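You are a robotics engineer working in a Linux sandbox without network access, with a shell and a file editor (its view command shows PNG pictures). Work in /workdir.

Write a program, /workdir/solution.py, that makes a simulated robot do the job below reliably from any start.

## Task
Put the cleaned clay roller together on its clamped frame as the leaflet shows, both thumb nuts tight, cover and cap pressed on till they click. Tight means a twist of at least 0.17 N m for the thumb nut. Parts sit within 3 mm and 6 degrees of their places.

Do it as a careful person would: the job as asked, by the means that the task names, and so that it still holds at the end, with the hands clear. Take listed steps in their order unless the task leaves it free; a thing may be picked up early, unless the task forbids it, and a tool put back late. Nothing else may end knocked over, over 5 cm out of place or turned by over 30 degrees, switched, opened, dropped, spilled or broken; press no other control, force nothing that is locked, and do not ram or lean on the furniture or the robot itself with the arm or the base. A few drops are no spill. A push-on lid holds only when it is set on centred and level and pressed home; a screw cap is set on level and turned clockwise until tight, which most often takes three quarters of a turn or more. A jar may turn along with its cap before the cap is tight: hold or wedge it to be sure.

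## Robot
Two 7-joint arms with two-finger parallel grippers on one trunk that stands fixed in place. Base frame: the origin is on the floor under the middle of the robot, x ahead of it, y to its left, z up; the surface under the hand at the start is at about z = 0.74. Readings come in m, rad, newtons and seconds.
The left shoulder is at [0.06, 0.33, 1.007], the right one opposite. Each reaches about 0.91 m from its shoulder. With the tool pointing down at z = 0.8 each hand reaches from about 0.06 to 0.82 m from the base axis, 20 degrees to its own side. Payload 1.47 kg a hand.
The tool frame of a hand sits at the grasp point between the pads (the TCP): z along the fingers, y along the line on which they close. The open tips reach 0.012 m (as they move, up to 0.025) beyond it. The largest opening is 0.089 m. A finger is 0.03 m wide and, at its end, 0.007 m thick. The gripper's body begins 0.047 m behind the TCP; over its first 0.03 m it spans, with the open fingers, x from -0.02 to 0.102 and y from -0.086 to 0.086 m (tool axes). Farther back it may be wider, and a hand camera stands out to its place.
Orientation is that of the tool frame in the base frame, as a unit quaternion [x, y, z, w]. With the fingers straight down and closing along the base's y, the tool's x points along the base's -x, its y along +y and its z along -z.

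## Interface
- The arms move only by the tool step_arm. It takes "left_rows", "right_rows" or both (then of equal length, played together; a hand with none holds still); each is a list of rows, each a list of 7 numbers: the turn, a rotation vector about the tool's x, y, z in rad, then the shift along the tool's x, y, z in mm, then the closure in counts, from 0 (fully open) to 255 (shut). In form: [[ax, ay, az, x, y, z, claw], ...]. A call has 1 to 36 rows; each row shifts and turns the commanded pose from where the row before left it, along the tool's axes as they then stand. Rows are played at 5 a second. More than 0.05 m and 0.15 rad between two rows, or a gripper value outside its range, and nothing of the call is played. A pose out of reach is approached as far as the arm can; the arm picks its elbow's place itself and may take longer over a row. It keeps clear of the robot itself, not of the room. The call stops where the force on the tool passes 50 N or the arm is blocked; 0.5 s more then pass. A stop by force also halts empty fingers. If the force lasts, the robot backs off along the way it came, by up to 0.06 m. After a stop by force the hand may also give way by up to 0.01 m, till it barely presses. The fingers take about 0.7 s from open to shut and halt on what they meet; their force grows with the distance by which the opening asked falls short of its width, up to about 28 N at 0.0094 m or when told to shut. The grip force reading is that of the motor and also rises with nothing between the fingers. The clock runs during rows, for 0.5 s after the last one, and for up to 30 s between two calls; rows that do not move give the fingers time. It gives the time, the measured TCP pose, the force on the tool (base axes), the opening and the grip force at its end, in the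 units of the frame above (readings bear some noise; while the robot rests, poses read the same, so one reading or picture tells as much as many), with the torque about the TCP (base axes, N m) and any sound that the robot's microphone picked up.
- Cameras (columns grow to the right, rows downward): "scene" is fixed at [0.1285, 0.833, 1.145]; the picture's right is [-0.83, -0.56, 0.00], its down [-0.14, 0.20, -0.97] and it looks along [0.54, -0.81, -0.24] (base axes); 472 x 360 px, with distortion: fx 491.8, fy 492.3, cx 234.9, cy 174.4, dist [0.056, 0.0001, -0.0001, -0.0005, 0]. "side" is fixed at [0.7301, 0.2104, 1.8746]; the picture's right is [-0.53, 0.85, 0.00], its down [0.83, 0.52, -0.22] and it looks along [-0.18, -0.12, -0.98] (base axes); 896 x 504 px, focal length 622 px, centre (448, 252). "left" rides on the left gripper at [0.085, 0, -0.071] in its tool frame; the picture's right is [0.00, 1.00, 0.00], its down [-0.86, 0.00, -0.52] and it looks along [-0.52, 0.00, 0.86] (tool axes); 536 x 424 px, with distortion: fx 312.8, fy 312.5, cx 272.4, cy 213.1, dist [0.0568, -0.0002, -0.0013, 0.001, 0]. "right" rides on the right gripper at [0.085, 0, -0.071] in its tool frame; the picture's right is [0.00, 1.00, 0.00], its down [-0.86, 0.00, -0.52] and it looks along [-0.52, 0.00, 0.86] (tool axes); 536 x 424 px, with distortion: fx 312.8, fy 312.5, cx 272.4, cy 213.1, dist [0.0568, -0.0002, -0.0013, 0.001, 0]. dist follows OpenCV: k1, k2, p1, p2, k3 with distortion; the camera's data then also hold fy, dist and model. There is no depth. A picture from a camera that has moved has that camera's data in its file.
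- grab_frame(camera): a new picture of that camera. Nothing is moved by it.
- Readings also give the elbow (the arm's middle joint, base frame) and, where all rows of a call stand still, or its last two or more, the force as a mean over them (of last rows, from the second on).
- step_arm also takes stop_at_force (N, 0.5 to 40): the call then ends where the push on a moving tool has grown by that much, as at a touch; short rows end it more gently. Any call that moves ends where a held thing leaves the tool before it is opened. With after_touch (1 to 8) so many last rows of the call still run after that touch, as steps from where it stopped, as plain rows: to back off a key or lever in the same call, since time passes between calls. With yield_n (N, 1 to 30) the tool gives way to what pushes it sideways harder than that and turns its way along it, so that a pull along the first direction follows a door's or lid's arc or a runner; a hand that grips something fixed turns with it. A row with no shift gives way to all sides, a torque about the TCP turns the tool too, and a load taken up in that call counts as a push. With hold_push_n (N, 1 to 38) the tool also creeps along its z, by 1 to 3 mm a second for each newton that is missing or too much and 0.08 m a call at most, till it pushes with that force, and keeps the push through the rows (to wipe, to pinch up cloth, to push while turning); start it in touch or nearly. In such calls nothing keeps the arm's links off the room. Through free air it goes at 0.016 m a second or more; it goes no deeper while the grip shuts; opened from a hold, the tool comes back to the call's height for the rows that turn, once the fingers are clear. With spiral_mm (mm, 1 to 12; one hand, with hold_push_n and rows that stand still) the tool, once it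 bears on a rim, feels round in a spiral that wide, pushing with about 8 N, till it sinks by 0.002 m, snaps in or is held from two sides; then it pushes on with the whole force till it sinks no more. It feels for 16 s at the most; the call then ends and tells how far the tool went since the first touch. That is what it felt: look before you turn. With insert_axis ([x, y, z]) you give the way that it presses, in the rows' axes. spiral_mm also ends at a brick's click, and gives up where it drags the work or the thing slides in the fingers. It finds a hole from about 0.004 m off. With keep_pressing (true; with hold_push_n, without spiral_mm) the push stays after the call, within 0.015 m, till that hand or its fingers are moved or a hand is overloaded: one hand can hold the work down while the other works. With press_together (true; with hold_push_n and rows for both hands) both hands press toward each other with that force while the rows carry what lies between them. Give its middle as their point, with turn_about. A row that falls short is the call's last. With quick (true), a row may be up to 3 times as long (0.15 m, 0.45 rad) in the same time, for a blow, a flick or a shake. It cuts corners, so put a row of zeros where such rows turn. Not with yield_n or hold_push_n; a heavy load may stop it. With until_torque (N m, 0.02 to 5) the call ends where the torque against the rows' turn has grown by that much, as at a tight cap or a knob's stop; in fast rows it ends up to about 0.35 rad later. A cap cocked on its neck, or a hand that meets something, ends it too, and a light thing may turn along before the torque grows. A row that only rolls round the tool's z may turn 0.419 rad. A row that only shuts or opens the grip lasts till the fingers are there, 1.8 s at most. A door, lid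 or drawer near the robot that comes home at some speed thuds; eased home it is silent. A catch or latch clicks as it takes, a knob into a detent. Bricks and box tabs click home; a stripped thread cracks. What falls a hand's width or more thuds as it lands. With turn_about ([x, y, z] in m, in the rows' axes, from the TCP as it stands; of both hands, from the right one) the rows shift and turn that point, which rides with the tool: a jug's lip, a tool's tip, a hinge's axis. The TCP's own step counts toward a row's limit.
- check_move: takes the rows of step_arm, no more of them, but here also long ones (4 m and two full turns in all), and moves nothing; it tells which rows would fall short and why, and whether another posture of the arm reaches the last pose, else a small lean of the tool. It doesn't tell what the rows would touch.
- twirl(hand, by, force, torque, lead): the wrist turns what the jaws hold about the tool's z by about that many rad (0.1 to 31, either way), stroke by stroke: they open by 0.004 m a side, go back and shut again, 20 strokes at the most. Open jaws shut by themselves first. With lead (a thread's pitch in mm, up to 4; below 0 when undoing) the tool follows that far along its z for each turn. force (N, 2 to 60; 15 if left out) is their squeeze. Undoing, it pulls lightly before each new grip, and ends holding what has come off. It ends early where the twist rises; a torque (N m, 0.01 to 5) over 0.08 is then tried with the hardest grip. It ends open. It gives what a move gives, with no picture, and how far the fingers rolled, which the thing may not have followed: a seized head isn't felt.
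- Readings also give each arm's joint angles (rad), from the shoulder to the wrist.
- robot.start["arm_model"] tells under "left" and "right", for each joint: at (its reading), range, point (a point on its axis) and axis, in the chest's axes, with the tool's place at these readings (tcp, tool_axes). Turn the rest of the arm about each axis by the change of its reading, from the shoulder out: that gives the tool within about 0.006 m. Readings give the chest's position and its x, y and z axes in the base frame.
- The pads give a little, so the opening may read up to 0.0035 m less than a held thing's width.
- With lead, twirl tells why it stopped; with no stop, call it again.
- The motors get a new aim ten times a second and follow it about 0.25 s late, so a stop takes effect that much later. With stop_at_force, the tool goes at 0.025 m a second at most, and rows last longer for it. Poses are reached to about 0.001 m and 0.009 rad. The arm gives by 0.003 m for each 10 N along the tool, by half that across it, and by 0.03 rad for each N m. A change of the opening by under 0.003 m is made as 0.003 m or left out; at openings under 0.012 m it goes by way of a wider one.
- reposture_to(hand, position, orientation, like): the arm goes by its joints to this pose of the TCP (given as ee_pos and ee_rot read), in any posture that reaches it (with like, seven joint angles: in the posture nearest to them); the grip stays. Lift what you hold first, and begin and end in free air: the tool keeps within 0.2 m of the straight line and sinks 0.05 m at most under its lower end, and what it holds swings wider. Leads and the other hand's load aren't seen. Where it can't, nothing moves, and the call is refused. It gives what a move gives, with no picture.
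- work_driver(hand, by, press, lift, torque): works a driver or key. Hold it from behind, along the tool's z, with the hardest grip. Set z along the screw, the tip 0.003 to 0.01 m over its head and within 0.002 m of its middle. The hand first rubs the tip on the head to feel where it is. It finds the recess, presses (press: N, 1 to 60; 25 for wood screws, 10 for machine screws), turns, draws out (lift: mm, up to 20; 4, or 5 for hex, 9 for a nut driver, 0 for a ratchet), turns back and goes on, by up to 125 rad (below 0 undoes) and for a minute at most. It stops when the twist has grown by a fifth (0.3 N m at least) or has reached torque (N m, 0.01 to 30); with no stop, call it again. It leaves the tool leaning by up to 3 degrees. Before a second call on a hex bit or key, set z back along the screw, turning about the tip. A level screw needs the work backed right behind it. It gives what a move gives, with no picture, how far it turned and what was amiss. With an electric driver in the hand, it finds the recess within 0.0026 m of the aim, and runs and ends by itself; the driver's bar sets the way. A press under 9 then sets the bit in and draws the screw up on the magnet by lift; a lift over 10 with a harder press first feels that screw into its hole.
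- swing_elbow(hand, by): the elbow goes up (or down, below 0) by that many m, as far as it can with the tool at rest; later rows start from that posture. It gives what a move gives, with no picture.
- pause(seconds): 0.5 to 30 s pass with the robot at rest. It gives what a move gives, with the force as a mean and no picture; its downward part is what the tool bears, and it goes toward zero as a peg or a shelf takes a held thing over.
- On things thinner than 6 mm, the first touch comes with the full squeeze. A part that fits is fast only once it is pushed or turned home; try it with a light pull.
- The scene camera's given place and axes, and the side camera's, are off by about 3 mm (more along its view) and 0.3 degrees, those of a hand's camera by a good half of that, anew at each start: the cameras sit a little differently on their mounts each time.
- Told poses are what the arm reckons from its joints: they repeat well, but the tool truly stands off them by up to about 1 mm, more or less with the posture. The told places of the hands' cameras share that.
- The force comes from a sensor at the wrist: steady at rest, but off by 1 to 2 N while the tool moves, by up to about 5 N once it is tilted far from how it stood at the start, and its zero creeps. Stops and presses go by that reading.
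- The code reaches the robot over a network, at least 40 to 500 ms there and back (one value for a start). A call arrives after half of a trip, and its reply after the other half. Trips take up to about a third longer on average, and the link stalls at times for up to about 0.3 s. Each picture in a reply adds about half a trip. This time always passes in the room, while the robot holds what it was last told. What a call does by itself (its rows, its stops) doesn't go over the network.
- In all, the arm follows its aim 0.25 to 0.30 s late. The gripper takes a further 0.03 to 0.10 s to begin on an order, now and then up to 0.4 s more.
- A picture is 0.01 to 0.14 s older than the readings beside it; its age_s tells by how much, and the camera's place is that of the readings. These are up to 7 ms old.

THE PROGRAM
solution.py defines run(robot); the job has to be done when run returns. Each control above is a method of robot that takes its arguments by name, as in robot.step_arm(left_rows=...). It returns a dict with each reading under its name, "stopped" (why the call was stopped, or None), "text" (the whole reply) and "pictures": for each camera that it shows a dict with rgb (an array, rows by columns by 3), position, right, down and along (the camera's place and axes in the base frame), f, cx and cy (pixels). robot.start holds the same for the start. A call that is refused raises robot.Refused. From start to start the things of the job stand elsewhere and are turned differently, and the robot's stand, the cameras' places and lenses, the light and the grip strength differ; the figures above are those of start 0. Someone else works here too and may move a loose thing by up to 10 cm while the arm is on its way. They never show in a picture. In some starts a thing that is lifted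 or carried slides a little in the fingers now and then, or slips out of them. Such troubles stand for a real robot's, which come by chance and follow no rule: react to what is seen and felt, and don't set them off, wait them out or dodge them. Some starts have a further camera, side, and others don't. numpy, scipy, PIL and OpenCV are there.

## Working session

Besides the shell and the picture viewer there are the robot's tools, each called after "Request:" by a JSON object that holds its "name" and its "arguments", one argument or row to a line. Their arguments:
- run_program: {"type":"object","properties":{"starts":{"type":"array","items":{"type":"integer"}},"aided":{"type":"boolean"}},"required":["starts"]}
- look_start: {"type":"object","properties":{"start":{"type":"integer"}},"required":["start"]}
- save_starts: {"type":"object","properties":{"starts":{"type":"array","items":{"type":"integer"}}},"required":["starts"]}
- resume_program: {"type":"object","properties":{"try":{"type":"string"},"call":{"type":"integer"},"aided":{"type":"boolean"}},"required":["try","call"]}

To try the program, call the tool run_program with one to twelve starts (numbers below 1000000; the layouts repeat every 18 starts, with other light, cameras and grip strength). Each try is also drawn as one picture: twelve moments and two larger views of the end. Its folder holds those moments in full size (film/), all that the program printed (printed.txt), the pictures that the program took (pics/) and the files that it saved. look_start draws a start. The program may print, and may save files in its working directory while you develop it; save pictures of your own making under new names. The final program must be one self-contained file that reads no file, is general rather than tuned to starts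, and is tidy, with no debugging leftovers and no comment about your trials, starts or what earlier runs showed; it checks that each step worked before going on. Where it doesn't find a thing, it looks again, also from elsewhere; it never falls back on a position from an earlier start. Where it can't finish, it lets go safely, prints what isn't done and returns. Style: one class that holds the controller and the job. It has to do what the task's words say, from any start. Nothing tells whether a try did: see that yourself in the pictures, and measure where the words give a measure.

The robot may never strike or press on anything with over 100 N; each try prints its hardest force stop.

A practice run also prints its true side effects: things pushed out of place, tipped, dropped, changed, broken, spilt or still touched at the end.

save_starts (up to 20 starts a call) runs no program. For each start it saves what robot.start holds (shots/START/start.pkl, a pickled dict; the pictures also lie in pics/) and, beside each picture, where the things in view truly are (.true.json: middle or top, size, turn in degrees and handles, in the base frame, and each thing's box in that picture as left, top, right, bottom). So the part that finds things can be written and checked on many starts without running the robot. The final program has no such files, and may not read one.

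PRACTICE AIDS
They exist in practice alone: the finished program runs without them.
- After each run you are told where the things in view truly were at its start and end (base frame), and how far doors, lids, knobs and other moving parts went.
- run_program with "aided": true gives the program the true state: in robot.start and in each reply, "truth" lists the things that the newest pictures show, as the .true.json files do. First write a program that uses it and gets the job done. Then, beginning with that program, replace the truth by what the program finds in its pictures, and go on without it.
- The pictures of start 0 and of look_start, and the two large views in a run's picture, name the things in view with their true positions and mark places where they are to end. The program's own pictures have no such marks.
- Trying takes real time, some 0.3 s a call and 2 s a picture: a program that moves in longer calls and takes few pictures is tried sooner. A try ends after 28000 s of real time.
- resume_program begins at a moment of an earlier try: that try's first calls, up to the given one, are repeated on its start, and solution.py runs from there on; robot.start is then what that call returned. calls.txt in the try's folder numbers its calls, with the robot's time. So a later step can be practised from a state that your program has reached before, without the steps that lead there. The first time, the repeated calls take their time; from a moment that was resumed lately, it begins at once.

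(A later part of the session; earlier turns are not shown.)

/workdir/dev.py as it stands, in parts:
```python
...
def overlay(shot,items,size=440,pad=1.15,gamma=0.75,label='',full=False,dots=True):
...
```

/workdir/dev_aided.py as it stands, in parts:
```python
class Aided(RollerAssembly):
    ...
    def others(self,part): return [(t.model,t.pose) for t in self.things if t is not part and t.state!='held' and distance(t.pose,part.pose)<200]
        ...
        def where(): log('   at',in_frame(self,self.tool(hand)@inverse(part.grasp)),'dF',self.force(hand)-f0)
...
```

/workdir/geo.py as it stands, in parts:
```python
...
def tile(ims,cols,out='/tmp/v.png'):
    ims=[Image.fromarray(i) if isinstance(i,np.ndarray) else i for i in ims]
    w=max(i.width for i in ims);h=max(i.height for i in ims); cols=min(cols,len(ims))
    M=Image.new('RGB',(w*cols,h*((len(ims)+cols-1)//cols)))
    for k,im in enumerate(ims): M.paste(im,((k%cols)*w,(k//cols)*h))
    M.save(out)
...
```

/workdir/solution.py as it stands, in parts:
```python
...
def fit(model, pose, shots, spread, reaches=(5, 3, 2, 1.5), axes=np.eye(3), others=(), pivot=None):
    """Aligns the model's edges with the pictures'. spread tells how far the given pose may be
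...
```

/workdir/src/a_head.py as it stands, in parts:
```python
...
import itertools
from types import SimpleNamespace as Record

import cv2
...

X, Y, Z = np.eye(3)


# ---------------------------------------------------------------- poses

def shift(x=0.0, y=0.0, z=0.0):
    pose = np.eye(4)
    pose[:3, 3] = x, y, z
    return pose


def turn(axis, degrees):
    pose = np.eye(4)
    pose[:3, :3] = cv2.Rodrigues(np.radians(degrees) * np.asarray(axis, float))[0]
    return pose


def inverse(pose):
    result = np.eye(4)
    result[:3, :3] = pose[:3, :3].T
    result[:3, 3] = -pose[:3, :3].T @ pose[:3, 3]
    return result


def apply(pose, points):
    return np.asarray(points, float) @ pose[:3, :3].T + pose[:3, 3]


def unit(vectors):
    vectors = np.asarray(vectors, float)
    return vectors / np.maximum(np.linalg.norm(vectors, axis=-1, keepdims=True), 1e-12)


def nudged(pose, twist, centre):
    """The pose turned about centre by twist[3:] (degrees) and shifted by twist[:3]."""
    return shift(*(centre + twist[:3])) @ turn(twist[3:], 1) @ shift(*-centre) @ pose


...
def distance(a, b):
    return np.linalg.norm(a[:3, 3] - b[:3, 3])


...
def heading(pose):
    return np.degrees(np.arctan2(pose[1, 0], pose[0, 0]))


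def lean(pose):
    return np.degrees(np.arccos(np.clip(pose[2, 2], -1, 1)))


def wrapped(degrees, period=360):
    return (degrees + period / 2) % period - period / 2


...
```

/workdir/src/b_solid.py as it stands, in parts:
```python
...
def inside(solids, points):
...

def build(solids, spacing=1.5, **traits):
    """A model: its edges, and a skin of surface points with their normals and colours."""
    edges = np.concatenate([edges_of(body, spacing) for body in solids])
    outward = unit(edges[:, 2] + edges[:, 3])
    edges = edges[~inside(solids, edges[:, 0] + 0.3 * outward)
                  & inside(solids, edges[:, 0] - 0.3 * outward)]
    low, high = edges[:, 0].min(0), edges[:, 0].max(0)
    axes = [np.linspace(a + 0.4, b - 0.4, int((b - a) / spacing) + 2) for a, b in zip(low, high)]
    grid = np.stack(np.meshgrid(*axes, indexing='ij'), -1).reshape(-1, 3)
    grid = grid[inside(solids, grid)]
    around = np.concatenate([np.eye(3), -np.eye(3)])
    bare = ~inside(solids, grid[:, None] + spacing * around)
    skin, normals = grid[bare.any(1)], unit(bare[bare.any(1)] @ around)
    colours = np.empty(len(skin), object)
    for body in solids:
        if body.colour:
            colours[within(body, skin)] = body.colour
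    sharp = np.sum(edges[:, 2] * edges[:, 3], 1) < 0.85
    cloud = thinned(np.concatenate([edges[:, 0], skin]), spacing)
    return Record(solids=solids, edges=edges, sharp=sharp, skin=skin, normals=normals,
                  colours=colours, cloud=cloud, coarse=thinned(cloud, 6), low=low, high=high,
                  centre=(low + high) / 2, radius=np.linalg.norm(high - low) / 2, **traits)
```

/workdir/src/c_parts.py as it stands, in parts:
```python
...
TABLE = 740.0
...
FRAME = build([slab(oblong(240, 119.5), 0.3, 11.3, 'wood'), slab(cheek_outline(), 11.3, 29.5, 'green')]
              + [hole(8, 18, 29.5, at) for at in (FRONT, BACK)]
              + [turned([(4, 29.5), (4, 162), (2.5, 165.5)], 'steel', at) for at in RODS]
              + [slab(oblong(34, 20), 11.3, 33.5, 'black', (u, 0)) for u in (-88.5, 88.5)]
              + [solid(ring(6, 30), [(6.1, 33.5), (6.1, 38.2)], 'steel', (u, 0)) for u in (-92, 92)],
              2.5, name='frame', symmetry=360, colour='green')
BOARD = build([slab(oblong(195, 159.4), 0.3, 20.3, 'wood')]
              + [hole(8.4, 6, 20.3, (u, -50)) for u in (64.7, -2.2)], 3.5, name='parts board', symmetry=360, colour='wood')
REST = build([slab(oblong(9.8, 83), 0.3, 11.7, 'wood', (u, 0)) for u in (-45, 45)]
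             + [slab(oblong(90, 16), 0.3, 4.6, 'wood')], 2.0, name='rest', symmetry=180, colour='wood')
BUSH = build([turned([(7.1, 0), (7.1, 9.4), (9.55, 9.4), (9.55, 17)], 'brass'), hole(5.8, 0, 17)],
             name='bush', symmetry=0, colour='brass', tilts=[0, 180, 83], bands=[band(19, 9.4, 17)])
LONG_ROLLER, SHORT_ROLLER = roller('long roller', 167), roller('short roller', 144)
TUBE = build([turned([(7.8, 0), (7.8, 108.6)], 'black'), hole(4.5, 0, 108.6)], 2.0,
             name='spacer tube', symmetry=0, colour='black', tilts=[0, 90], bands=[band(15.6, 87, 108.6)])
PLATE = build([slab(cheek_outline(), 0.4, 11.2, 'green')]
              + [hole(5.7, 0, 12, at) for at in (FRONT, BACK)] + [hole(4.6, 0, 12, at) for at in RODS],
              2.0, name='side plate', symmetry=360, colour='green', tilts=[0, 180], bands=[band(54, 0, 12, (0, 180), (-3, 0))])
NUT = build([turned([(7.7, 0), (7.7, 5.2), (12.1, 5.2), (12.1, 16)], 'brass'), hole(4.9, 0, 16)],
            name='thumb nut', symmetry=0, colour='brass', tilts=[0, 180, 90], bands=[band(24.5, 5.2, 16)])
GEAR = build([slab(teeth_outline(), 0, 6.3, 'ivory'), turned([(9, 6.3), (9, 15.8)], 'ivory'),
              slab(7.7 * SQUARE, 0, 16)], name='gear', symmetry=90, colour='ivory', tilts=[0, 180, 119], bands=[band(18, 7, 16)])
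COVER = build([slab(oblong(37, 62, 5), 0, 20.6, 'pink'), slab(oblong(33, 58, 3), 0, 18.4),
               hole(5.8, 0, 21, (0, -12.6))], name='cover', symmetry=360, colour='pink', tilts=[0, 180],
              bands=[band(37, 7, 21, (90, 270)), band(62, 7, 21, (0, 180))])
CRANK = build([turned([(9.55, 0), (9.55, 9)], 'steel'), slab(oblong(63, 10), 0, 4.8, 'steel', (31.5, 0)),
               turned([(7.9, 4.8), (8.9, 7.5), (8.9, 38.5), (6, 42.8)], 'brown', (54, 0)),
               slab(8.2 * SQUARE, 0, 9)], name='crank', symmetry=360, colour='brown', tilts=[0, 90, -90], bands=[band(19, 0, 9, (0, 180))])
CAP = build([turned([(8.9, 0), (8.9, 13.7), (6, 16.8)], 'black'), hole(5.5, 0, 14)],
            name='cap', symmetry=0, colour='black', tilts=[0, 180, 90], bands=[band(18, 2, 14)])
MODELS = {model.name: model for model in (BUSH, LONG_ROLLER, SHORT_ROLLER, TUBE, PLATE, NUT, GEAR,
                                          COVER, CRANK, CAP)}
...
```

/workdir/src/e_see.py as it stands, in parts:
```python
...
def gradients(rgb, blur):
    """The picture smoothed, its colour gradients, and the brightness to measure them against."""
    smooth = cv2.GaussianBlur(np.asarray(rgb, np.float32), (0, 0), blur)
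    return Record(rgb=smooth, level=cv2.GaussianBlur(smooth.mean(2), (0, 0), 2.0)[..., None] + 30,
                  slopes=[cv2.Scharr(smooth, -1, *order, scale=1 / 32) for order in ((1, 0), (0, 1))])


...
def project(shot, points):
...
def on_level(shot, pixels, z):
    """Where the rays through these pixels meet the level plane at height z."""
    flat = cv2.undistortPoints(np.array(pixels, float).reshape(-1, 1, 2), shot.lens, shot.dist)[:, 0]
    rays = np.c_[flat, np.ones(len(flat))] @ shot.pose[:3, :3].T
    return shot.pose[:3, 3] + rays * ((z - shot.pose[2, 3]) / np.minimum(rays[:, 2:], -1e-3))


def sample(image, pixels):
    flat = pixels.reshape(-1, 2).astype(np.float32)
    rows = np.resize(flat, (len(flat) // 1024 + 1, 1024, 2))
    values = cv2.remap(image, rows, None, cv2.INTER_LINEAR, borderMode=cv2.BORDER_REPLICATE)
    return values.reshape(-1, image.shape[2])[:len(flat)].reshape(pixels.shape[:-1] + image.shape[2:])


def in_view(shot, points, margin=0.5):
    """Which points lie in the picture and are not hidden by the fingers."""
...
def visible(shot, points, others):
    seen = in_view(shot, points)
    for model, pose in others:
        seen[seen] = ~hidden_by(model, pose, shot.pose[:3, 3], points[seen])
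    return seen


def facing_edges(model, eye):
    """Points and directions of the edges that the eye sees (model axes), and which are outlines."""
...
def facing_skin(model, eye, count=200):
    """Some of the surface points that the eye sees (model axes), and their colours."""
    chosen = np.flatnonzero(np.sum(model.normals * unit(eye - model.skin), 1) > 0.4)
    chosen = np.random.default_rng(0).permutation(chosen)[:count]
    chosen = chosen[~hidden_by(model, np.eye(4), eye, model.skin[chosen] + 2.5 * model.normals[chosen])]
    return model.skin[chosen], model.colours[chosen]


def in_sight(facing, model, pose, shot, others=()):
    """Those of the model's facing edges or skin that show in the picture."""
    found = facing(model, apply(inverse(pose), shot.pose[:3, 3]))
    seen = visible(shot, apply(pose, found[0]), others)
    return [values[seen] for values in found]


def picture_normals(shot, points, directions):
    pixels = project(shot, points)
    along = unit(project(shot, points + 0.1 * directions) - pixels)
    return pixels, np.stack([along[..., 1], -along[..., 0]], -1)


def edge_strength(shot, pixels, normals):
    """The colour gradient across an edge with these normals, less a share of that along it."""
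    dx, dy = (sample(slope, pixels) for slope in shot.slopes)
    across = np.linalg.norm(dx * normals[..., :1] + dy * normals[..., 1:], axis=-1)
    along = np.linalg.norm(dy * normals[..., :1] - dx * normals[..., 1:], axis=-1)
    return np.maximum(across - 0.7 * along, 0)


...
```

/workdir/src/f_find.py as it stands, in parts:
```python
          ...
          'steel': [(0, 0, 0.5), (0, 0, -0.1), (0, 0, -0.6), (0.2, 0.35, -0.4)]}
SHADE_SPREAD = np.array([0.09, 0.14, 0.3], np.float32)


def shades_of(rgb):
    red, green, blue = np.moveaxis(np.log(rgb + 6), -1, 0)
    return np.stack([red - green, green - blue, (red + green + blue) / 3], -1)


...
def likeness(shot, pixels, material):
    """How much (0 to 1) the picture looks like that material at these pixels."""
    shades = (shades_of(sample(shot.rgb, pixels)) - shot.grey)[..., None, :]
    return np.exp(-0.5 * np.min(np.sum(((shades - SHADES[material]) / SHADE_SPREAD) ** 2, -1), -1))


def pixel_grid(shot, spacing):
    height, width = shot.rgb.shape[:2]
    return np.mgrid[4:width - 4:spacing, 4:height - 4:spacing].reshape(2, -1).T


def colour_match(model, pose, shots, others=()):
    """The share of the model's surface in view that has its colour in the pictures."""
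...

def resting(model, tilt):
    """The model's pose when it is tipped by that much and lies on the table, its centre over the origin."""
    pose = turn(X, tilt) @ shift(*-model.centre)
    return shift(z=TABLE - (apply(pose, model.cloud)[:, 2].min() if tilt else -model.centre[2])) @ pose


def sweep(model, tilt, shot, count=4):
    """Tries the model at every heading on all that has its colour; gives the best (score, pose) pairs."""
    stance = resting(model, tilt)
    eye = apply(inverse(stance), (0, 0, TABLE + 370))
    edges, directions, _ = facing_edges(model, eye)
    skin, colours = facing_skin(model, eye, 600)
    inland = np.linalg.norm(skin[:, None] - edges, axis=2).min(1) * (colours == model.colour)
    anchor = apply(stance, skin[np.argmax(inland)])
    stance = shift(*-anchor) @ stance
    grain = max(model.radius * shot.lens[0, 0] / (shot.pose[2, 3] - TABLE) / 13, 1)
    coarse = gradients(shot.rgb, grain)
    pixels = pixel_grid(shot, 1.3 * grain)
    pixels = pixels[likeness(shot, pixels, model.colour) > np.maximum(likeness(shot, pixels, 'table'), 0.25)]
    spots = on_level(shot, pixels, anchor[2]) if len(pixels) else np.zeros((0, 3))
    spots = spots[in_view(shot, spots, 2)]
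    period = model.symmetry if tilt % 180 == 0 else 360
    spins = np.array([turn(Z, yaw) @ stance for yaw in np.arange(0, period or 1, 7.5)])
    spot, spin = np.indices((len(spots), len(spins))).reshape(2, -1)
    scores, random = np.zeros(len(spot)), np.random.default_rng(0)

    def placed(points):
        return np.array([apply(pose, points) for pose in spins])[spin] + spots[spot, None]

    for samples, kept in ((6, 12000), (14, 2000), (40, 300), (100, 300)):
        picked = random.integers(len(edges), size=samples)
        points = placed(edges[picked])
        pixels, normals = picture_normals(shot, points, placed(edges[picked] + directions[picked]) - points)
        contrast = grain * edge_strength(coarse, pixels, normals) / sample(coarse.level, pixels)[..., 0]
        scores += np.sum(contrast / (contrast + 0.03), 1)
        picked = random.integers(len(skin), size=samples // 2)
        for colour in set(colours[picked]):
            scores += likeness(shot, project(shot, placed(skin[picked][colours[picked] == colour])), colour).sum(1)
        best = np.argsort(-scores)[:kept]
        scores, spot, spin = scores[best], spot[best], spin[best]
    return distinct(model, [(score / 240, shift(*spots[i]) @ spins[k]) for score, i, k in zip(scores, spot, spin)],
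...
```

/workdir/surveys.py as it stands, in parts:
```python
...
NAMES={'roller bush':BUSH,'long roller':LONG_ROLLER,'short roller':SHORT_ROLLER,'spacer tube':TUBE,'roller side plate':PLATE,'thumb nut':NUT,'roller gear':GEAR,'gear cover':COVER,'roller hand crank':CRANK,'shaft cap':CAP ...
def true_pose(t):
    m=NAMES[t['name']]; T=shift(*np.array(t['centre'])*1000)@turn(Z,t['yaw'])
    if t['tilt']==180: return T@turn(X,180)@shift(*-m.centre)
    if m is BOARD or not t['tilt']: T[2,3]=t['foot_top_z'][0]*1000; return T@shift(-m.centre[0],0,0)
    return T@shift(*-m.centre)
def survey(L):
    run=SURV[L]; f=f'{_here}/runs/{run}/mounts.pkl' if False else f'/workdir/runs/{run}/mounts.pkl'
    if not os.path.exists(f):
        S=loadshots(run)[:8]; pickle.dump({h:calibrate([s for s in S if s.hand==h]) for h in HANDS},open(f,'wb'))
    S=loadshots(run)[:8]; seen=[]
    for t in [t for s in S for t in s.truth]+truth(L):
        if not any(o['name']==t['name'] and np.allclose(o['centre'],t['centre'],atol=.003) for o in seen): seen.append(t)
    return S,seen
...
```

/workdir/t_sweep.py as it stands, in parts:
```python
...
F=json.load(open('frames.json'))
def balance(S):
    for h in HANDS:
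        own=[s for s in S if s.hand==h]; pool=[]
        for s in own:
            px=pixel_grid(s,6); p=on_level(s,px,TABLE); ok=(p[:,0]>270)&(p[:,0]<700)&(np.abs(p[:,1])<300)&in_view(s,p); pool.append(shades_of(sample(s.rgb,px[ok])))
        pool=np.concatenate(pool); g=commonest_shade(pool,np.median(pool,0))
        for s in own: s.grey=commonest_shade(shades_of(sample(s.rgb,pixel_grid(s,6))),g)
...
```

View /tmp/v.png

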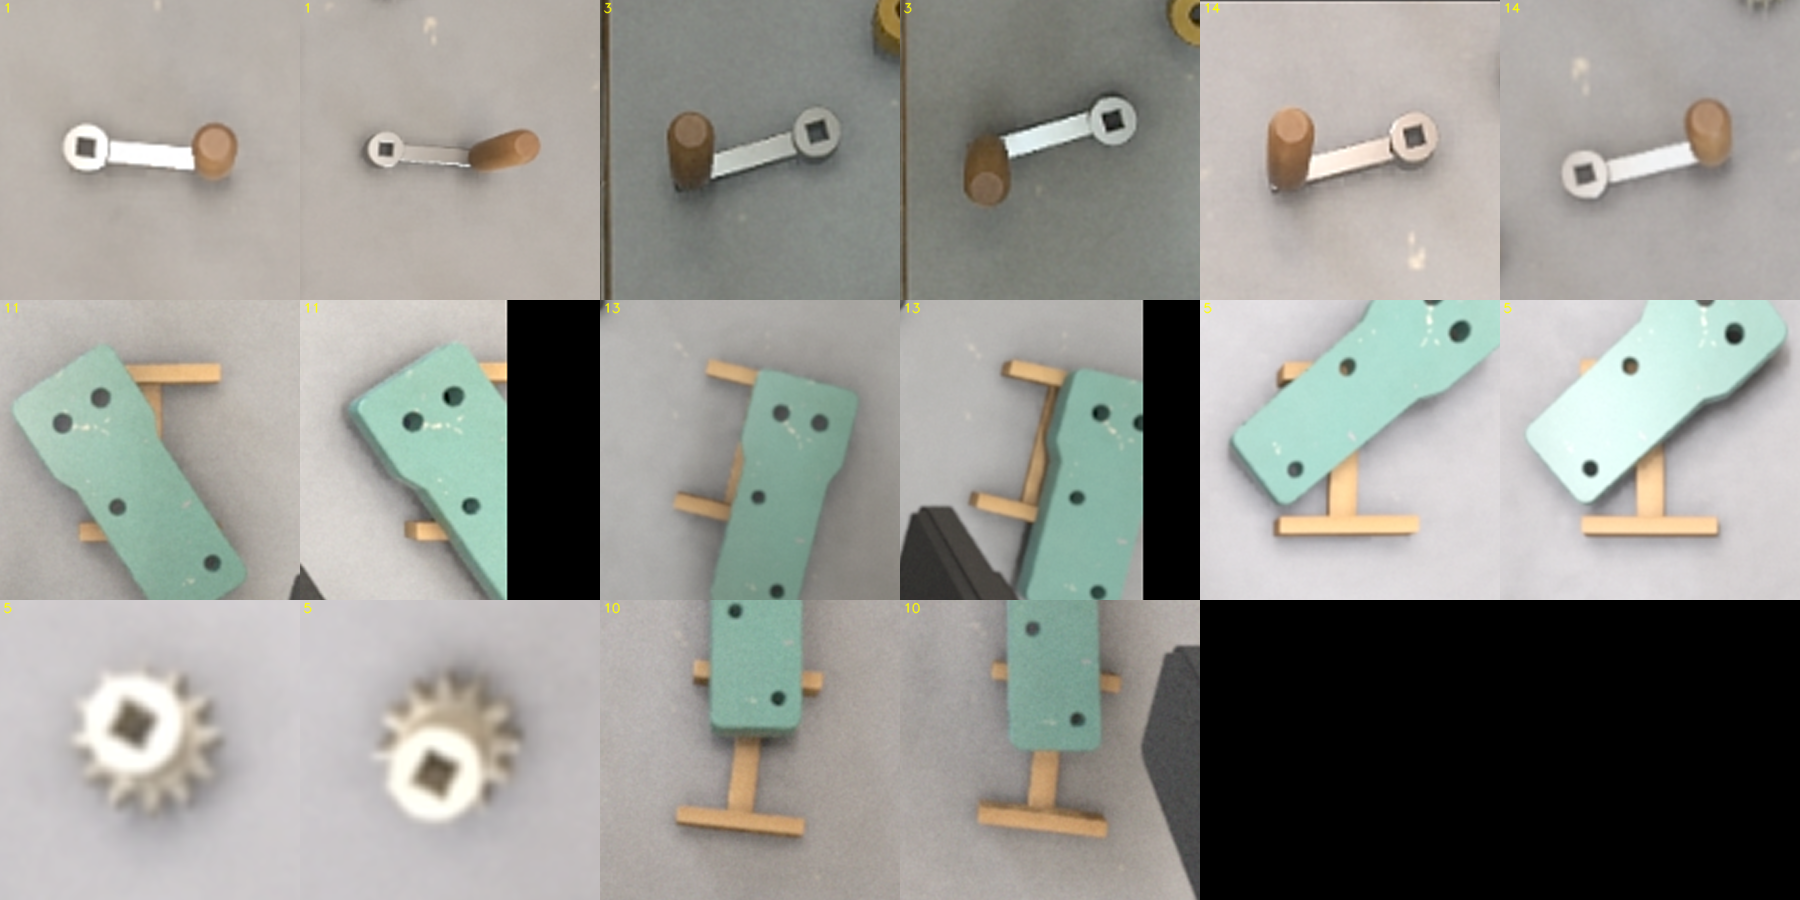

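```bash
cd /workdir && python3 - <<'E'
s=open('src/f_find.py').read()
i=s.index('def resting(')
s=s[:i]+'''def resting(model, tilt):
    """The model's pose when it is tipped by that much and lies on the table, its centre over the origin."""
    pose = turn(X, tilt) @ shift(*-model.centre)
    return shift(z=TABLE - (apply(pose, model.cloud)[:, 2].min() if tilt else -model.centre[2])) @ pose


def cells(points):
    """Indices of these points in a map of the table."""
    return tuple(np.clip((points[..., k] - MAP_CORNER[k]) // MAP_CELL, 0, MAP_SHAPE[k] - 1).astype(int)
                 for k in (0, 1))


def ledges(others):
    """Heights over the table at which a thing may stand, each with a map of where it can."""
    heights = np.zeros(MAP_SHAPE, np.float32)
    for model, pose in others:
        points = apply(pose, model.cloud)
        np.maximum.at(heights, cells(points), points[:, 2] - TABLE)
    heights = cv2.morphologyEx(heights, cv2.MORPH_CLOSE, np.ones((3, 3)))
    return [(level, cv2.dilate(np.uint8(np.abs(heights - level) < 3), np.ones((7, 7))) > 0) for level in LEDGES]


def edge_match(shot, view, grain, points, directions):
    """How well (0 to 1) edges at these points agree with the gradients of a blurred view."""
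    pixels, normals = picture_normals(shot, points, directions)
    contrast = grain * edge_strength(view, pixels, normals) / sample(view.level, pixels)[..., 0]
    return contrast / (contrast + 0.03)


def grain_of(model, shot, centre):
    """The blur (pixels) at which the model still shows its shape."""
    return max(model.radius * shot.lens[0, 0] / np.linalg.norm(shot.pose[:3, 3] - centre) / 13, 1)


def sweep(model, tilt, shot, floors, others):
    """Tries the model at every heading on all that has its colour; gives the best (score, pose) pairs."""
    stance = resting(model, tilt)
    eye = apply(inverse(stance), (0, 0, TABLE + 370))
    edges, directions, _ = facing_edges(model, eye)
    skin, colours = facing_skin(model, eye, 600)
    inland = np.linalg.norm(skin[:, None] - edges, axis=2).min(1) * (colours == model.colour)
    anchor = apply(stance, skin[np.argmax(inland)])
    grain = grain_of(model, shot, on_level(shot, shot.lens[:2, 2], TABLE)[0])
    view = gradients(shot.rgb, grain)
    pixels = pixel_grid(shot, 1.3 * grain)
    pixels = pixels[likeness(shot, pixels, model.colour) > np.maximum(likeness(shot, pixels, 'table'), 0.25)]
    if not len(pixels):
        return []
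    spots = [on_level(shot, pixels, anchor[2] + level) for level, _ in floors]
    spots = np.concatenate([points[where[cells(points)]] for points, (_, where) in zip(spots, floors)])
    spots = spots[visible(shot, spots, others)]
    period = model.symmetry if tilt % 180 == 0 else 360
    spins = [turn(Z, yaw) @ shift(*-anchor) @ stance for yaw in np.arange(0, period or 1, 7.5)]
    spot, spin = np.indices((len(spots), len(spins))).reshape(2, -1)
    scores, random = np.zeros(len(spot)), np.random.default_rng(0)

    def placed(points):
        return np.array([apply(pose, points) for pose in spins])[spin] + spots[spot, None]

    for samples, kept in ((6, 12000), (14, 2000), (40, 300), (100, 300)):
        picked = random.integers(len(edges), size=samples)
        points = placed(edges[picked])
        scores += edge_match(shot, view, grain, points, placed(edges[picked] + directions[picked]) - points).sum(1)
        picked = random.integers(len(skin), size=samples // 2)
        for colour in set(colours[picked]):
            scores += likeness(shot, project(shot, placed(skin[picked][colours[picked] == colour])), colour).sum(1)
        best = np.argsort(-scores)[:kept]
        scores, spot, spin = scores[best], spot[best], spin[best]
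    return distinct(model, [(score / 240, shift(*spots[i]) @ spins[k]) for score, i, k in zip(scores, spot, spin)], 4)


def distinct(model, scored, count):
    """The best of these (score, pose) pairs that differ from one another."""
    chosen = []
    for score, pose in sorted(scored, key=lambda pair: -pair[0]):
        marks = apply(pose, model.centre + model.radius * np.array([0 * Z, Z, X * (model.symmetry == 360)]))
        if all(np.linalg.norm(marks - other, axis=1).max() > 0.35 * model.radius for *_, other in chosen):
            chosen.append((score, pose, marks))
            if len(chosen) == count:
                break
    return [(score, pose) for score, pose, _ in chosen]


def polish(model, pose, shots, reach, others=(), axes=np.eye(3), pivot=None):
    """Searches for a better pose within that reach (along and about the axes), in ever finer rounds."""
    basis, random = np.kron(np.eye(2), axes) * np.array(reach, float), np.random.default_rng(0)
    centre = apply(pose, model.centre if pivot is None else pivot)
    views = []
    for shot in shots:
        points, directions, _ = in_sight(facing_edges, model, pose, shot, others)
        skin, colours = in_sight(facing_skin, model, pose, shot, others)
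        if len(points) > 15:
            picked, grain = random.integers(len(points), size=70), min(grain_of(model, shot, centre), 3)
            views.append((shot, gradients(shot.rgb, grain), grain, apply(pose, points[picked]),
                          directions[picked] @ pose[:3, :3].T, apply(pose, skin[colours == model.colour][:25])))
    states = random.uniform(-1, 1, (700, 6))
    for scatter in (0.2, 0.1, 0.05, 0.0):
        twists = states @ basis.T
        spins, scores = Rotation.from_rotvec(np.radians(twists[:, 3:])).as_matrix(), np.zeros(len(states))

        def moved(points):
            return (points - centre) @ spins.transpose(0, 2, 1) + (centre + twists[:, None, :3])

        for shot, view, grain, points, directions, skin in views:
            scores += edge_match(shot, view, grain, moved(points), directions).sum(1)
            scores += likeness(shot, project(shot, moved(skin)), model.colour).sum(1)
        best = states[np.argsort(-scores)[:12]]
        states = np.clip(np.r_[best, np.repeat(best, 16, 0) + random.normal(0, scatter, (192, 6))], -1, 1)
    return nudged(pose, basis @ best[0], centre) if views else pose


def credit(model, pose, shots, support, others=()):
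    """How sure (0 to 1) it is that the model stands at this pose, by its edges, colours and room."""
    points = apply(pose, model.coarse)
    overlap = max((inside(other.solids, apply(inverse(place), points - 3 * unit(points - points.mean(0)))).mean()
                   for other, place in others), default=0)
    return support * np.sqrt(colour_match(model, pose, shots, others)) * (overlap < 0.25)


def locate(model, shots, others, tilts=(0,), count=1):
    """The likeliest places of that many such things in the pictures, as (credit, pose) pairs."""
    floors = ledges(others)[:None if model.name in MODELS else 1]
    tipping = 12 if model is PLATE else 0.2
    found = []
    for tilt in tilts:
        guesses = [guess for shot in shots for guess in sweep(model, tilt, shot, floors, others)]
        for _, pose in distinct(model, guesses, 3 + 2 * count):
            near = [other for other in others if distance(other[1], pose) < other[0].radius + model.radius + 90]
            seeing = [shot for shot in shots if in_view(shot, apply(pose, model.coarse)).mean() > 0.3]
            spin = 10 if model.symmetry or tilt % 180 else 0
            pose = polish(model, pose, seeing, (13, 13, tipping, tipping, tipping, spin), near)
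            pose, support = fit(model, pose, seeing, (3, 3, 0.8 + tipping / 4, tipping / 2, tipping / 2, spin / 2),
                                (4, 2.5, 1.5), others=near)
            found.append((credit(model, pose, seeing, support, near), pose))
    chosen = []
    for score, pose in sorted(found, key=lambda pair: -pair[0]):
        if all(np.linalg.norm(apply(pose, model.centre) - apply(other, model.centre)) > 15 for _, other in chosen):
            chosen.append((score, pose))
    return chosen
'''
s=s.replace('''SHADE_SPREAD = np.array([0.09, 0.14, 0.3], np.float32)
''','''SHADE_SPREAD = np.array([0.09, 0.14, 0.3], np.float32)
MAP_CORNER, MAP_CELL, MAP_SHAPE = (100, -900), 3, (330, 600)
LEDGES = 0.0, 11.5, 20.3, 29.5  # the table, the frame's foot, the parts board, the frame's cheek
''')
open('src/f_find.py','w').write(s)
E
cat > t_loc.py <<'E'
from t_sweep import *
if __name__=='__main__':
  for L in map(int,sys.argv[1:]):
    S,T=survey(L); balance(S); t0=time.time()
    items=[(NAMES[t['name']],true_pose(t)) for t in T if t['name'] in NAMES]
    fr=np.array(F[str(L)]); items.append((FRAME,shift(fr[0,3],fr[1,3],740)@turn(Z,-90)))
    out=[]; others=[]
    for m,n in ((FRAME,1),(BOARD,1),(PLATE,1),(REST,1),(COVER,1),(CRANK,1),(GEAR,2),(NUT,2),(BUSH,2),(CAP,1)):
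        t1=time.time(); c=locate(m,S,others,(0,180) if m is BUSH else (0,),n); r=[]
        for sc,Q in c[:n]:
            d,P=min([(np.linalg.norm(apply(Q,m.centre)-apply(P,m.centre)),P) for mm,P in items if mm is m],key=lambda x:x[0])
            a=abs(wrapped(heading(P)-heading(Q),m.symmetry)) if m.symmetry else 0
            r.append(f'{sc:.2f}'+(f'(d{d:.0f})' if d>2.5 else '')+(f'(a{a:.0f})' if a>4 else '')+(f'(t{lean(Q):.0f})' if lean(Q)>3 else '')); others.append((m,Q))
        if m is BOARD: others+=[(a,b) for a,b in items if a in (LONG_ROLLER,SHORT_ROLLER,TUBE)]
        out.append(f"{m.name.split()[-1]}:{','.join(r)}/{c[n][0] if len(c)>n else 0:.2f}"+(f"[{time.time()-t1:.1f}s]" if len(sys.argv)<3 else ''))
    print(L,*out,round(time.time()-t0),flush=True)
E
export OMP_NUM_THREADS=1; python3 t_loc.py 16
```

```text
Traceback (most recent call last):
  File "/workdir/t_loc.py", line 14, in <module>
    if m is BOARD: others+=[(a,b) for a,b in items if a in (LONG_ROLLER,SHORT_ROLLER,TUBE)]
                                                      ^^^^^^^^^^^^^^^^^^^^^^^^^^^^^^^^^^^^
ValueError: The truth value of an array with more than one element is ambiguous. Use a.any() or a.all()
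```

```bash
cd /workdir && python3 - <<'E'
s=open('src/a_head.py').read()
s=s.replace("from types import SimpleNamespace as Record\n","")
s=s.replace("X, Y, Z = np.eye(3)\n",'''X, Y, Z = np.eye(3)


class Record:
    """A bundle of named values."""

    def __init__(self, **values):
        vars(self).update(values)
''')
open('src/a_head.py','w').write(s)
E
export OMP_NUM_THREADS=1; python3 t_loc.py 16
```

```text
16 frame:0.36(a180)/0.10[1.5s] board:0.49/0.23[1.5s] plate:0.48(d6)(t7)/0.00[0.9s] rest:0.18(d219)/0.11[1.1s] cover:0.45/0.00[0.7s] crank:0.60/0.10[2.4s] gear:0.48(a29),0.44/0.16[2.8s] nut:0.60,0.57/0.20[1.4s] bush:0.52,0.43/0.21[3.4s] cap:0.73/0.34[1.6s] 17
```

```bash
cd /workdir && python3 - <<'E'
s=open('src/f_find.py').read()
i=s.index('def locate(')
s=s[:i]+'''def examine(model, pose, shots, others, reach):
    """Settles a pose that may be off by that reach, or turned to a like heading. Gives (credit, pose)."""
    near = [other for other in others if distance(other[1], pose) < other[0].radius + model.radius + 90]
    seeing = [shot for shot in shots if in_view(shot, apply(pose, model.coarse)).mean() > 0.3]
    tipping = 12 if model is PLATE else 0.2
    spin = 10 if model.symmetry or abs(pose[2, 2]) < 0.9 else 0
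    pose = polish(model, pose, seeing, (reach, reach, tipping, tipping, tipping, spin), near)
    results = []
    for yaw in model.twins:
        twin = pose @ shift(*model.centre) @ turn(Z, yaw) @ shift(*-model.centre)
        twin, support = fit(model, twin, seeing, (3, 3, 0.8 + tipping / 4, tipping / 2, tipping / 2, spin / 2),
                            (5, 3, 2, 1.5), others=near)
        results.append((credit(model, twin, seeing, support, near), twin))
    return max(results, key=lambda result: result[0])


def locate(model, shots, others, tilts=(0,), count=1):
    """The likeliest places of such things in the pictures, as (credit, pose) pairs, the best first."""
    floors = ledges(others)[:None if model.name in MODELS else 1]
    found = []
    for tilt in tilts:
        guesses = [guess for shot in shots for guess in sweep(model, tilt, shot, floors, others)]
        found += [examine(model, pose, shots, others, 13) for _, pose in distinct(model, guesses, 3 + 2 * count)]
    chosen = []
    for score, pose in sorted(found, key=lambda pair: -pair[0]):
        if all(np.linalg.norm(apply(pose, model.centre) - apply(other, model.centre)) > 15 for _, other in chosen):
            chosen.append((score, pose))
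    return chosen
'''
open('src/f_find.py','w').write(s)
s=open('src/b_solid.py').read()
s=s.replace("def build(solids, spacing=1.5, **traits):","def build(solids, spacing=1.5, twins=(0,), **traits):").replace("radius=np.linalg.norm(high - low) / 2, **traits)","radius=np.linalg.norm(high - low) / 2, twins=twins, **traits)")
open('src/b_solid.py','w').write(s)
s=open('src/c_parts.py').read()
for n in ("name='frame', ","name='parts board', ","name='side plate', ","name='cover', "): s=s.replace(n,n+"twins=(0, 180), ")
s=s.replace("name='gear', ","name='gear', twins=(0, 30, 60), ")
open('src/c_parts.py','w').write(s)
E
export OMP_NUM_THREADS=1; python3 t_loc.py 0 1 2 3 4 5 6 7 8 > /tmp/a.txt & python3 t_loc.py 9 10 11 12 13 14 15 16 17 >/tmp/b.txt; wait; cat /tmp/a.txt /tmp/b.txt
```

```text
0 frame:0.52/0.28 board:0.62/0.25 plate:0.61(d3)/0.14 rest:0.59/0.11 cover:0.51(d3)/0.23 crank:0.51/0.37 gear:0.39,0.38(a4)/0.26 nut:0.62,0.53(d3)/0.26 bush:0.60,0.57/0.25 cap:0.62/0.23 18
1 frame:0.60(d11)/0.17 board:0.64/0.00 plate:0.50(t14)/0.13 rest:0.64/0.15 cover:0.58/0.00 crank:0.58/0.16 gear:0.47,0.47/0.19 nut:0.64,0.64/0.22 bush:0.58,0.55/0.21 cap:0.76/0.19 19
2 frame:0.59/0.18 board:0.63/0.14 plate:0.57/0.16 rest:0.62/0.14 cover:0.59/0.24 crank:0.51/0.30 gear:0.48,0.44/0.27 nut:0.62,0.59/0.22 bush:0.56,0.48/0.27 cap:0.74/0.18 18
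3 frame:0.62(d3)/0.22 board:0.54/0.13 plate:0.57(t4)/0.00 rest:0.54/0.23 cover:0.53/0.04 crank:0.53/0.30 gear:0.53,0.53/0.26 nut:0.59(d3),0.53/0.20 bush:0.59,0.56(d3)/0.23 cap:0.74/0.07 19
4 frame:0.61/0.31 board:0.68/0.19 plate:0.58/0.22 rest:0.62/0.10 cover:0.52/0.00 crank:0.52/0.29 gear:0.46,0.36(a6)/0.21 nut:0.67,0.63/0.26 bush:0.54,0.54/0.25 cap:0.76/0.14 18
5 frame:0.50/0.27 board:0.49/0.21 plate:0.50(t8)/0.23 rest:0.07(d909)(a13)/0.06 cover:0.46/0.00 crank:0.52/0.16 gear:0.46,0.45/0.17 nut:0.55(d3),0.36/0.21 bush:0.42,0.33/0.26 cap:0.67/0.35 19
6 frame:0.55(d6)/0.19 board:0.49/0.26 plate:0.67/0.00 rest:0.60/0.11 cover:0.56/0.00 crank:0.54/0.13 gear:0.47,0.45(a28)/0.15 nut:0.55,0.47/0.20 bush:0.48,0.44/0.22 cap:0.63/0.14 20
7 frame:0.57(d9)/0.18 board:0.58/0.07 plate:0.57/0.00 rest:0.61/0.25 cover:0.59/0.00 crank:0.50/0.29 gear:0.49,0.48/0.18 nut:0.63,0.52/0.28 bush:0.60,0.21(d425)/0.20 cap:0.71/0.21 19
8 frame:0.52(d5)/0.06 board:0.58/0.08 plate:0.47(t4)/0.00 rest:0.62/0.12 cover:0.47(d3)/0.00 crank:0.48/0.14 gear:0.51,0.38(a29)/0.20 nut:0.61,0.42/0.21 bush:0.61,0.46/0.26 cap:0.65/0.31 16
9 frame:0.63(d3)/0.18 board:0.65/0.11 plate:0.60/0.00 rest:0.62/0.10 cover:0.63/0.00 crank:0.56/0.14 gear:0.60,0.49/0.20 nut:0.63,0.61/0.24 bush:0.68,0.58/0.21 cap:0.75/0.30 18
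10 frame:0.60(d4)/0.21 board:0.61/0.24 plate:0.54(t7)/0.00 rest:0.17(d235)(a80)/0.17 cover:0.65/0.00 crank:0.48/0.23 gear:0.49,0.45/0.25 nut:0.69,0.63/0.23 bush:0.56,0.33(d3)(t180)/0.26 cap:0.72/0.20 18
11 frame:0.57(d7)/0.20 board:0.64/0.24 plate:0.59/0.17 rest:0.14(d236)(a8)/0.14 cover:0.54/0.00 crank:0.55/0.16 gear:0.53,0.38/0.21 nut:0.63,0.57/0.23 bush:0.51,0.49/0.25 cap:0.59/0.12 17
12 frame:0.45(d6)/0.18 board:0.56/0.17 plate:0.50(d4)/0.00 rest:0.56(d3)/0.13 cover:0.57(d3)/0.04 crank:0.37(d3)/0.23 gear:0.50,0.42(d3)/0.14 nut:0.53(d3),0.39(d4)/0.23 bush:0.58,0.36/0.22 cap:0.53(d4)/0.15 20
13 frame:0.62(d4)/0.15 board:0.71/0.31 plate:0.59/0.00 rest:0.13(d332)(a84)/0.13 cover:0.61/0.36 crank:0.58/0.25 gear:0.60,0.41/0.27 nut:0.52,0.47/0.25 bush:0.63,0.58/0.22 cap:0.55/0.13 17
14 frame:0.58(d6)/0.17 board:0.65/0.00 plate:0.60/0.21 rest:0.64/0.19 cover:0.64/0.00 crank:0.61/0.11 gear:0.50,0.48/0.24 nut:0.63,0.61/0.22 bush:0.58,0.46/0.21 cap:0.70/0.49 18
15 frame:0.65(d6)/0.32 board:0.63/0.26 plate:0.48(d9)(t15)/0.00 rest:0.64/0.16 cover:0.61/0.08 crank:0.59/0.18 gear:0.57,0.51/0.19 nut:0.67,0.64/0.23 bush:0.64,0.53/0.20 cap:0.77/0.16 19
16 frame:0.61/0.11 board:0.49/0.23 plate:0.48(d6)(t7)/0.00 rest:0.17(d219)/0.11 cover:0.48/0.00 crank:0.60/0.11 gear:0.49,0.44/0.16 nut:0.60,0.57/0.20 bush:0.52,0.43/0.21 cap:0.73/0.34 19
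17 frame:0.53(d4)/0.19 board:0.66/0.26 plate:0.61/0.20 rest:0.65/0.26 cover:0.54/0.03 crank:0.57/0.00 gear:0.54,0.45/0.33 nut:0.68,0.63/0.25 bush:0.60,0.52/0.28 cap:0.81/0.19 16
```

```bash
cd /workdir && cat > /tmp/d.py <<'E'
import sys; sys.path.insert(0,'/workdir')
from t_sweep import *
ims=[]
for L,m,xy in((7,BUSH,(557,101)),(10,BUSH,(745,445)),(5,BUSH,(662,94)),(5,BUSH,(404,-48)),(12,BUSH,(562,279)),(14,CAP,(486,118))):
    S,T=survey(L); balance(S)
    P=min([true_pose(t) for t in T if NAMES.get(t['name']) is m],key=lambda P:np.linalg.norm(P[:2,3]-xy))
    for s in sorted(S,key=lambda s:-len(in_sight(facing_edges,m,P,s)[0])+np.linalg.norm(s.pose[:2,3]-P[:2,3])*.1)[:3]: ims.append(overlay(s,[(m,P)],300,pad=3,dots=False,label=str(L)))
tile(ims,6)
E
python3 /tmp/d.py
```

```text
(no output)
```

View /tmp/v.png

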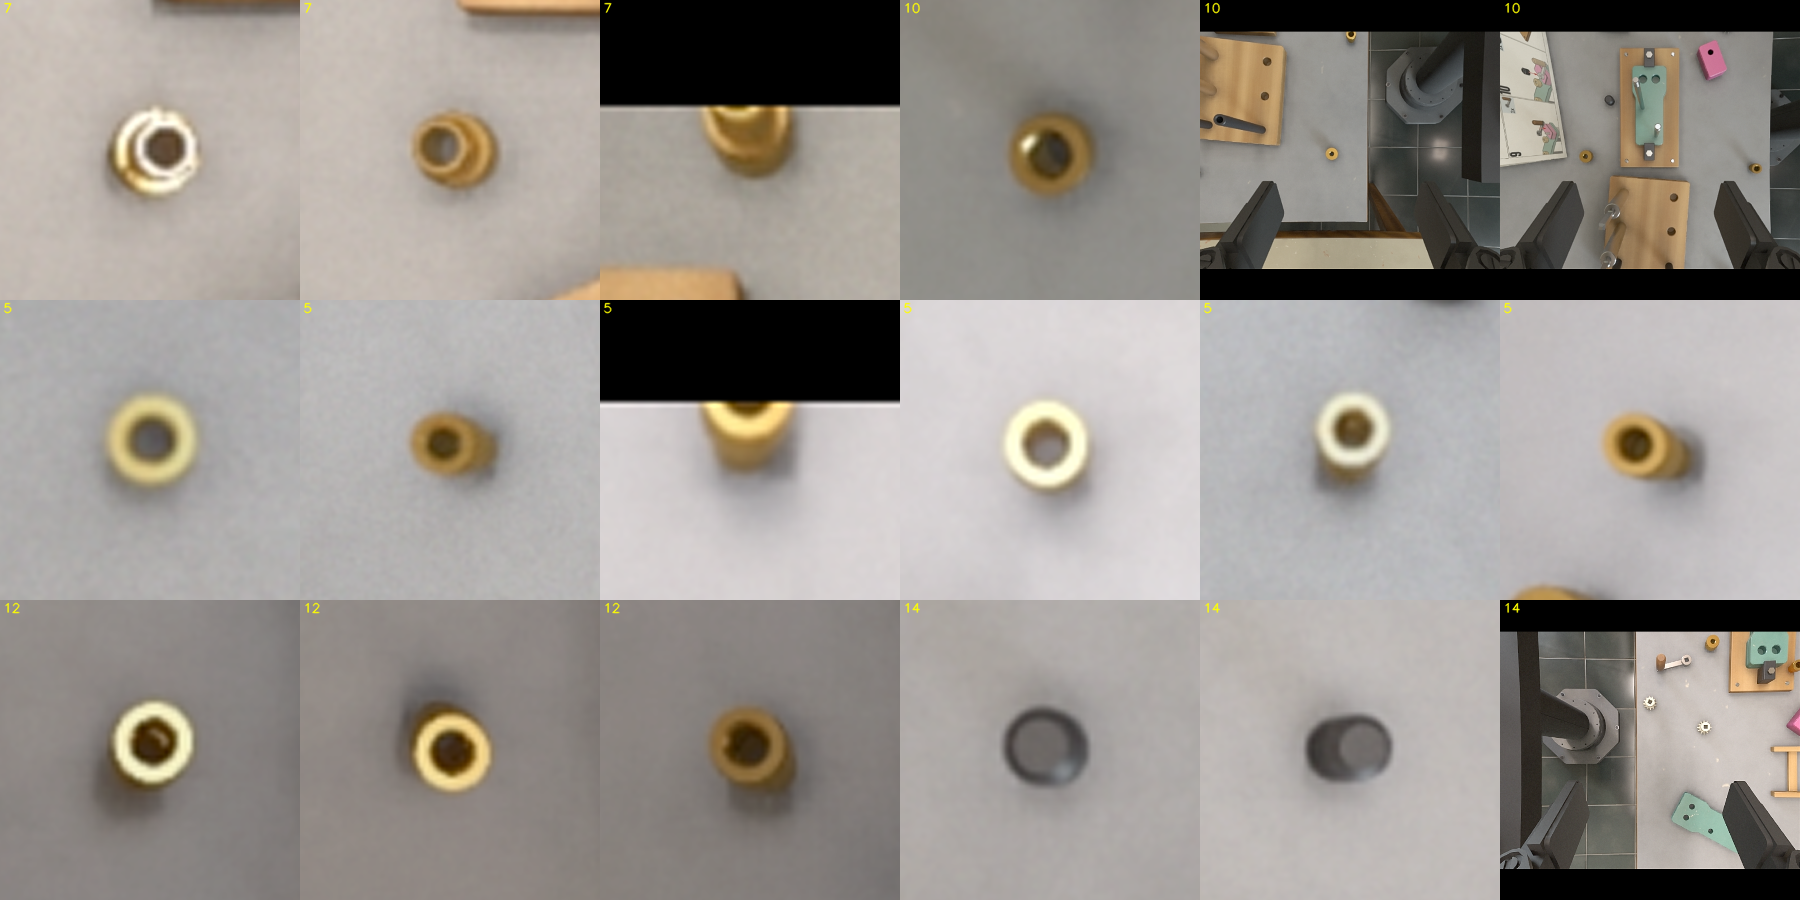

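```bash
cd /workdir && cat > /tmp/d.py <<'E'
import sys; sys.path.insert(0,'/workdir')
from t_sweep import *
L=7
S,T=survey(L); balance(S)
items=[(NAMES[t['name']],true_pose(t)) for t in T if t['name'] in NAMES]
P=[p for m,p in items if m is BUSH and p[2,2]<0][0]
others=[(m,p) for m,p in items if m is not BUSH]
fl=ledges(others)
print(apply(P,BUSH.centre))
for s in S: print([(round(float(sc),2),apply(Q,BUSH.centre).round().tolist()) for sc,Q in sweep(BUSH,180,s,fl,others)])
for Q in (P,P@shift(*BUSH.centre)@turn(X,180)@shift(*-BUSH.centre)):
    seeing=[s for s in S if in_view(s,apply(Q,BUSH.coarse)).mean()>.3]
    R,sup=fit(BUSH,Q,seeing,[3,3,.8,.1,.1,0]); print(sup,colour_match(BUSH,R,seeing),apply(R,BUSH.centre),examine(BUSH,Q,S,others,13)[0])
E
python3 /tmp/d.py
```

```text
[557. 101. 748.]
[(0.32, [485.0, 177.0, 769.0]), (0.3, [474.0, 227.0, 769.0]), (0.3, [482.0, 188.0, 769.0]), (0.29, [484.0, 273.0, 769.0])]
[(0.38, [400.0, 199.0, 769.0]), (0.34, [391.0, 272.0, 769.0]), (0.33, [387.0, 189.0, 769.0]), (0.3, [397.0, 276.0, 769.0])]
[(0.64, [384.0, 30.0, 760.0]), (0.54, [390.0, 31.0, 760.0]), (0.49, [380.0, 26.0, 760.0]), (0.44, [395.0, 33.0, 760.0])]
[(0.73, [276.0, 130.0, 748.0]), (0.6, [282.0, 131.0, 748.0]), (0.55, [555.0, 102.0, 748.0]), (0.45, [387.0, 183.0, 769.0])]
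[(0.74, [381.0, 20.0, 760.0]), (0.65, [382.0, 25.0, 748.0]), (0.64, [473.0, -319.0, 748.0]), (0.62, [379.0, 25.0, 760.0])]
[(0.53, [382.0, 23.0, 760.0]), (0.53, [865.0, -188.0, 748.0]), (0.45, [388.0, 25.0, 760.0]), (0.45, [556.0, 94.0, 748.0])]
[(0.65, [476.0, -315.0, 760.0]), (0.45, [484.0, -318.0, 760.0]), (0.45, [474.0, -312.0, 748.0]), (0.38, [474.0, -318.0, 748.0])]
[(0.65, [473.0, -313.0, 748.0]), (0.34, [586.0, -299.0, 760.0]), (0.34, [477.0, -314.0, 760.0]), (0.32, [570.0, -299.0, 760.0])]
0.5762324994265857 0.3646774417899247 [556.08099461 101.42437203 747.37443245] 0.3481567127716407
0.54442167274831 0.3524218877030488 [556.92061919 101.5639438  745.66127452] 0.3179596941438601
```

```bash
cd /workdir && cat > /tmp/d.py <<'E'
import sys; sys.path.insert(0,'/workdir')
from t_sweep import *
from collections import defaultdict
D=defaultdict(list)
def collect(m,P,seeing,others):
    for s in seeing:
        pts,cols=in_sight(facing_skin,m,P,s,others); e=in_sight(facing_edges,m,P,s)[0]
        if len(pts)<5 or len(e)<5: continue
        px=project(s,apply(P,pts)); d=np.linalg.norm(px[:,None]-project(s,apply(P,e)),axis=2).min(1); ok=d>1.0
        for c,q in zip(cols[ok],shades_of(sample(s.rgb,px[ok]))-s.grey): D[c].append(q)
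for L in range(18):
    S,T=survey(L); balance(S)
    items=[(NAMES[t['name']],true_pose(t)) for t in T if t['name'] in NAMES and t['tilt'] in (0,180)]
    for m,P in items:
        seeing=[s for s in S if in_view(s,apply(P,m.coarse)).mean()>.3]; others=[o for o in items if o[1] is not P and distance(o[1],P)<200]
        for s in seeing:
            R,sup=fit(m,P,[s],[2,2,.3,.1,.1,1],(3,2),others=others); collect(m,R,[s],others)
pickle.dump(dict(D),open('/tmp/D.pkl','wb'))
from scipy.cluster.vq import kmeans2
for c,q in D.items():
    q=np.array(q); k={'brass':6,'steel':5,'ivory':3,'black':3,'brown':2}.get(c,3)
    C,lab=kmeans2(q/SHADE_SPREAD,k,minit='++',seed=0,iter=30); o=np.argsort(-C[:,2])
    cur=np.exp(-.5*np.min(np.sum(((q[:,None]-SHADES[c])/SHADE_SPREAD)**2,-1),-1)).mean(); new=np.exp(-.5*np.min(np.sum((q[:,None]/SHADE_SPREAD-C)**2,-1),-1)).mean()
    print(c,len(q),round(cur,2),round(new,2),[(tuple((C[i]*SHADE_SPREAD).round(2).astype(float).round(2).tolist()),round(float(np.mean(lab==i)),2)) for i in o])
E
python3 /tmp/d.py
```

```text
brass 21160 0.61 0.65 [((-0.02, 0.18, 0.31), 0.14), ((0.11, 0.53, 0.17), 0.15), ((0.24, 0.69, -0.19), 0.36), ((0.26, 0.68, -0.67), 0.25), ((0.35, 1.0, -1.27), 0.05), ((0.46, 1.24, -1.64), 0.05)]
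steel 13278 0.65 0.81 [((-0.02, -0.01, 0.38), 0.26), ((0.03, 0.04, -0.15), 0.26), ((0.26, 0.4, -0.42), 0.22), ((0.1, 0.11, -0.51), 0.18), ((0.29, 0.47, -0.6), 0.09)]
ivory 7176 0.82 0.87 [((0.0, 0.09, 0.36), 0.64), ((0.07, 0.17, -0.27), 0.28), ((0.11, 0.26, -0.88), 0.07)]
black 6987 0.54 0.63 [((0.02, 0.01, -0.84), 0.54), ((0.15, 0.17, -1.39), 0.42), ((0.04, 0.0, -2.62), 0.04)]
green 5965 0.84 0.88 [((-0.22, 0.06, 0.03), 0.26), ((-0.32, 0.1, -0.14), 0.68), ((-0.27, 0.1, -0.87), 0.06)]
brown 2737 0.69 0.69 [((0.26, 0.28, -0.29), 0.42), ((0.3, 0.34, -0.81), 0.58)]
pink 8349 0.73 0.76 [((0.48, -0.25, 0.1), 0.3), ((0.67, -0.35, 0.06), 0.59), ((0.67, -0.3, -0.7), 0.11)]
wood 15302 0.78 0.82 [((0.23, 0.38, -0.06), 0.84), ((-0.28, 0.09, -0.1), 0.04), ((0.27, 0.41, -0.64), 0.12)]
```

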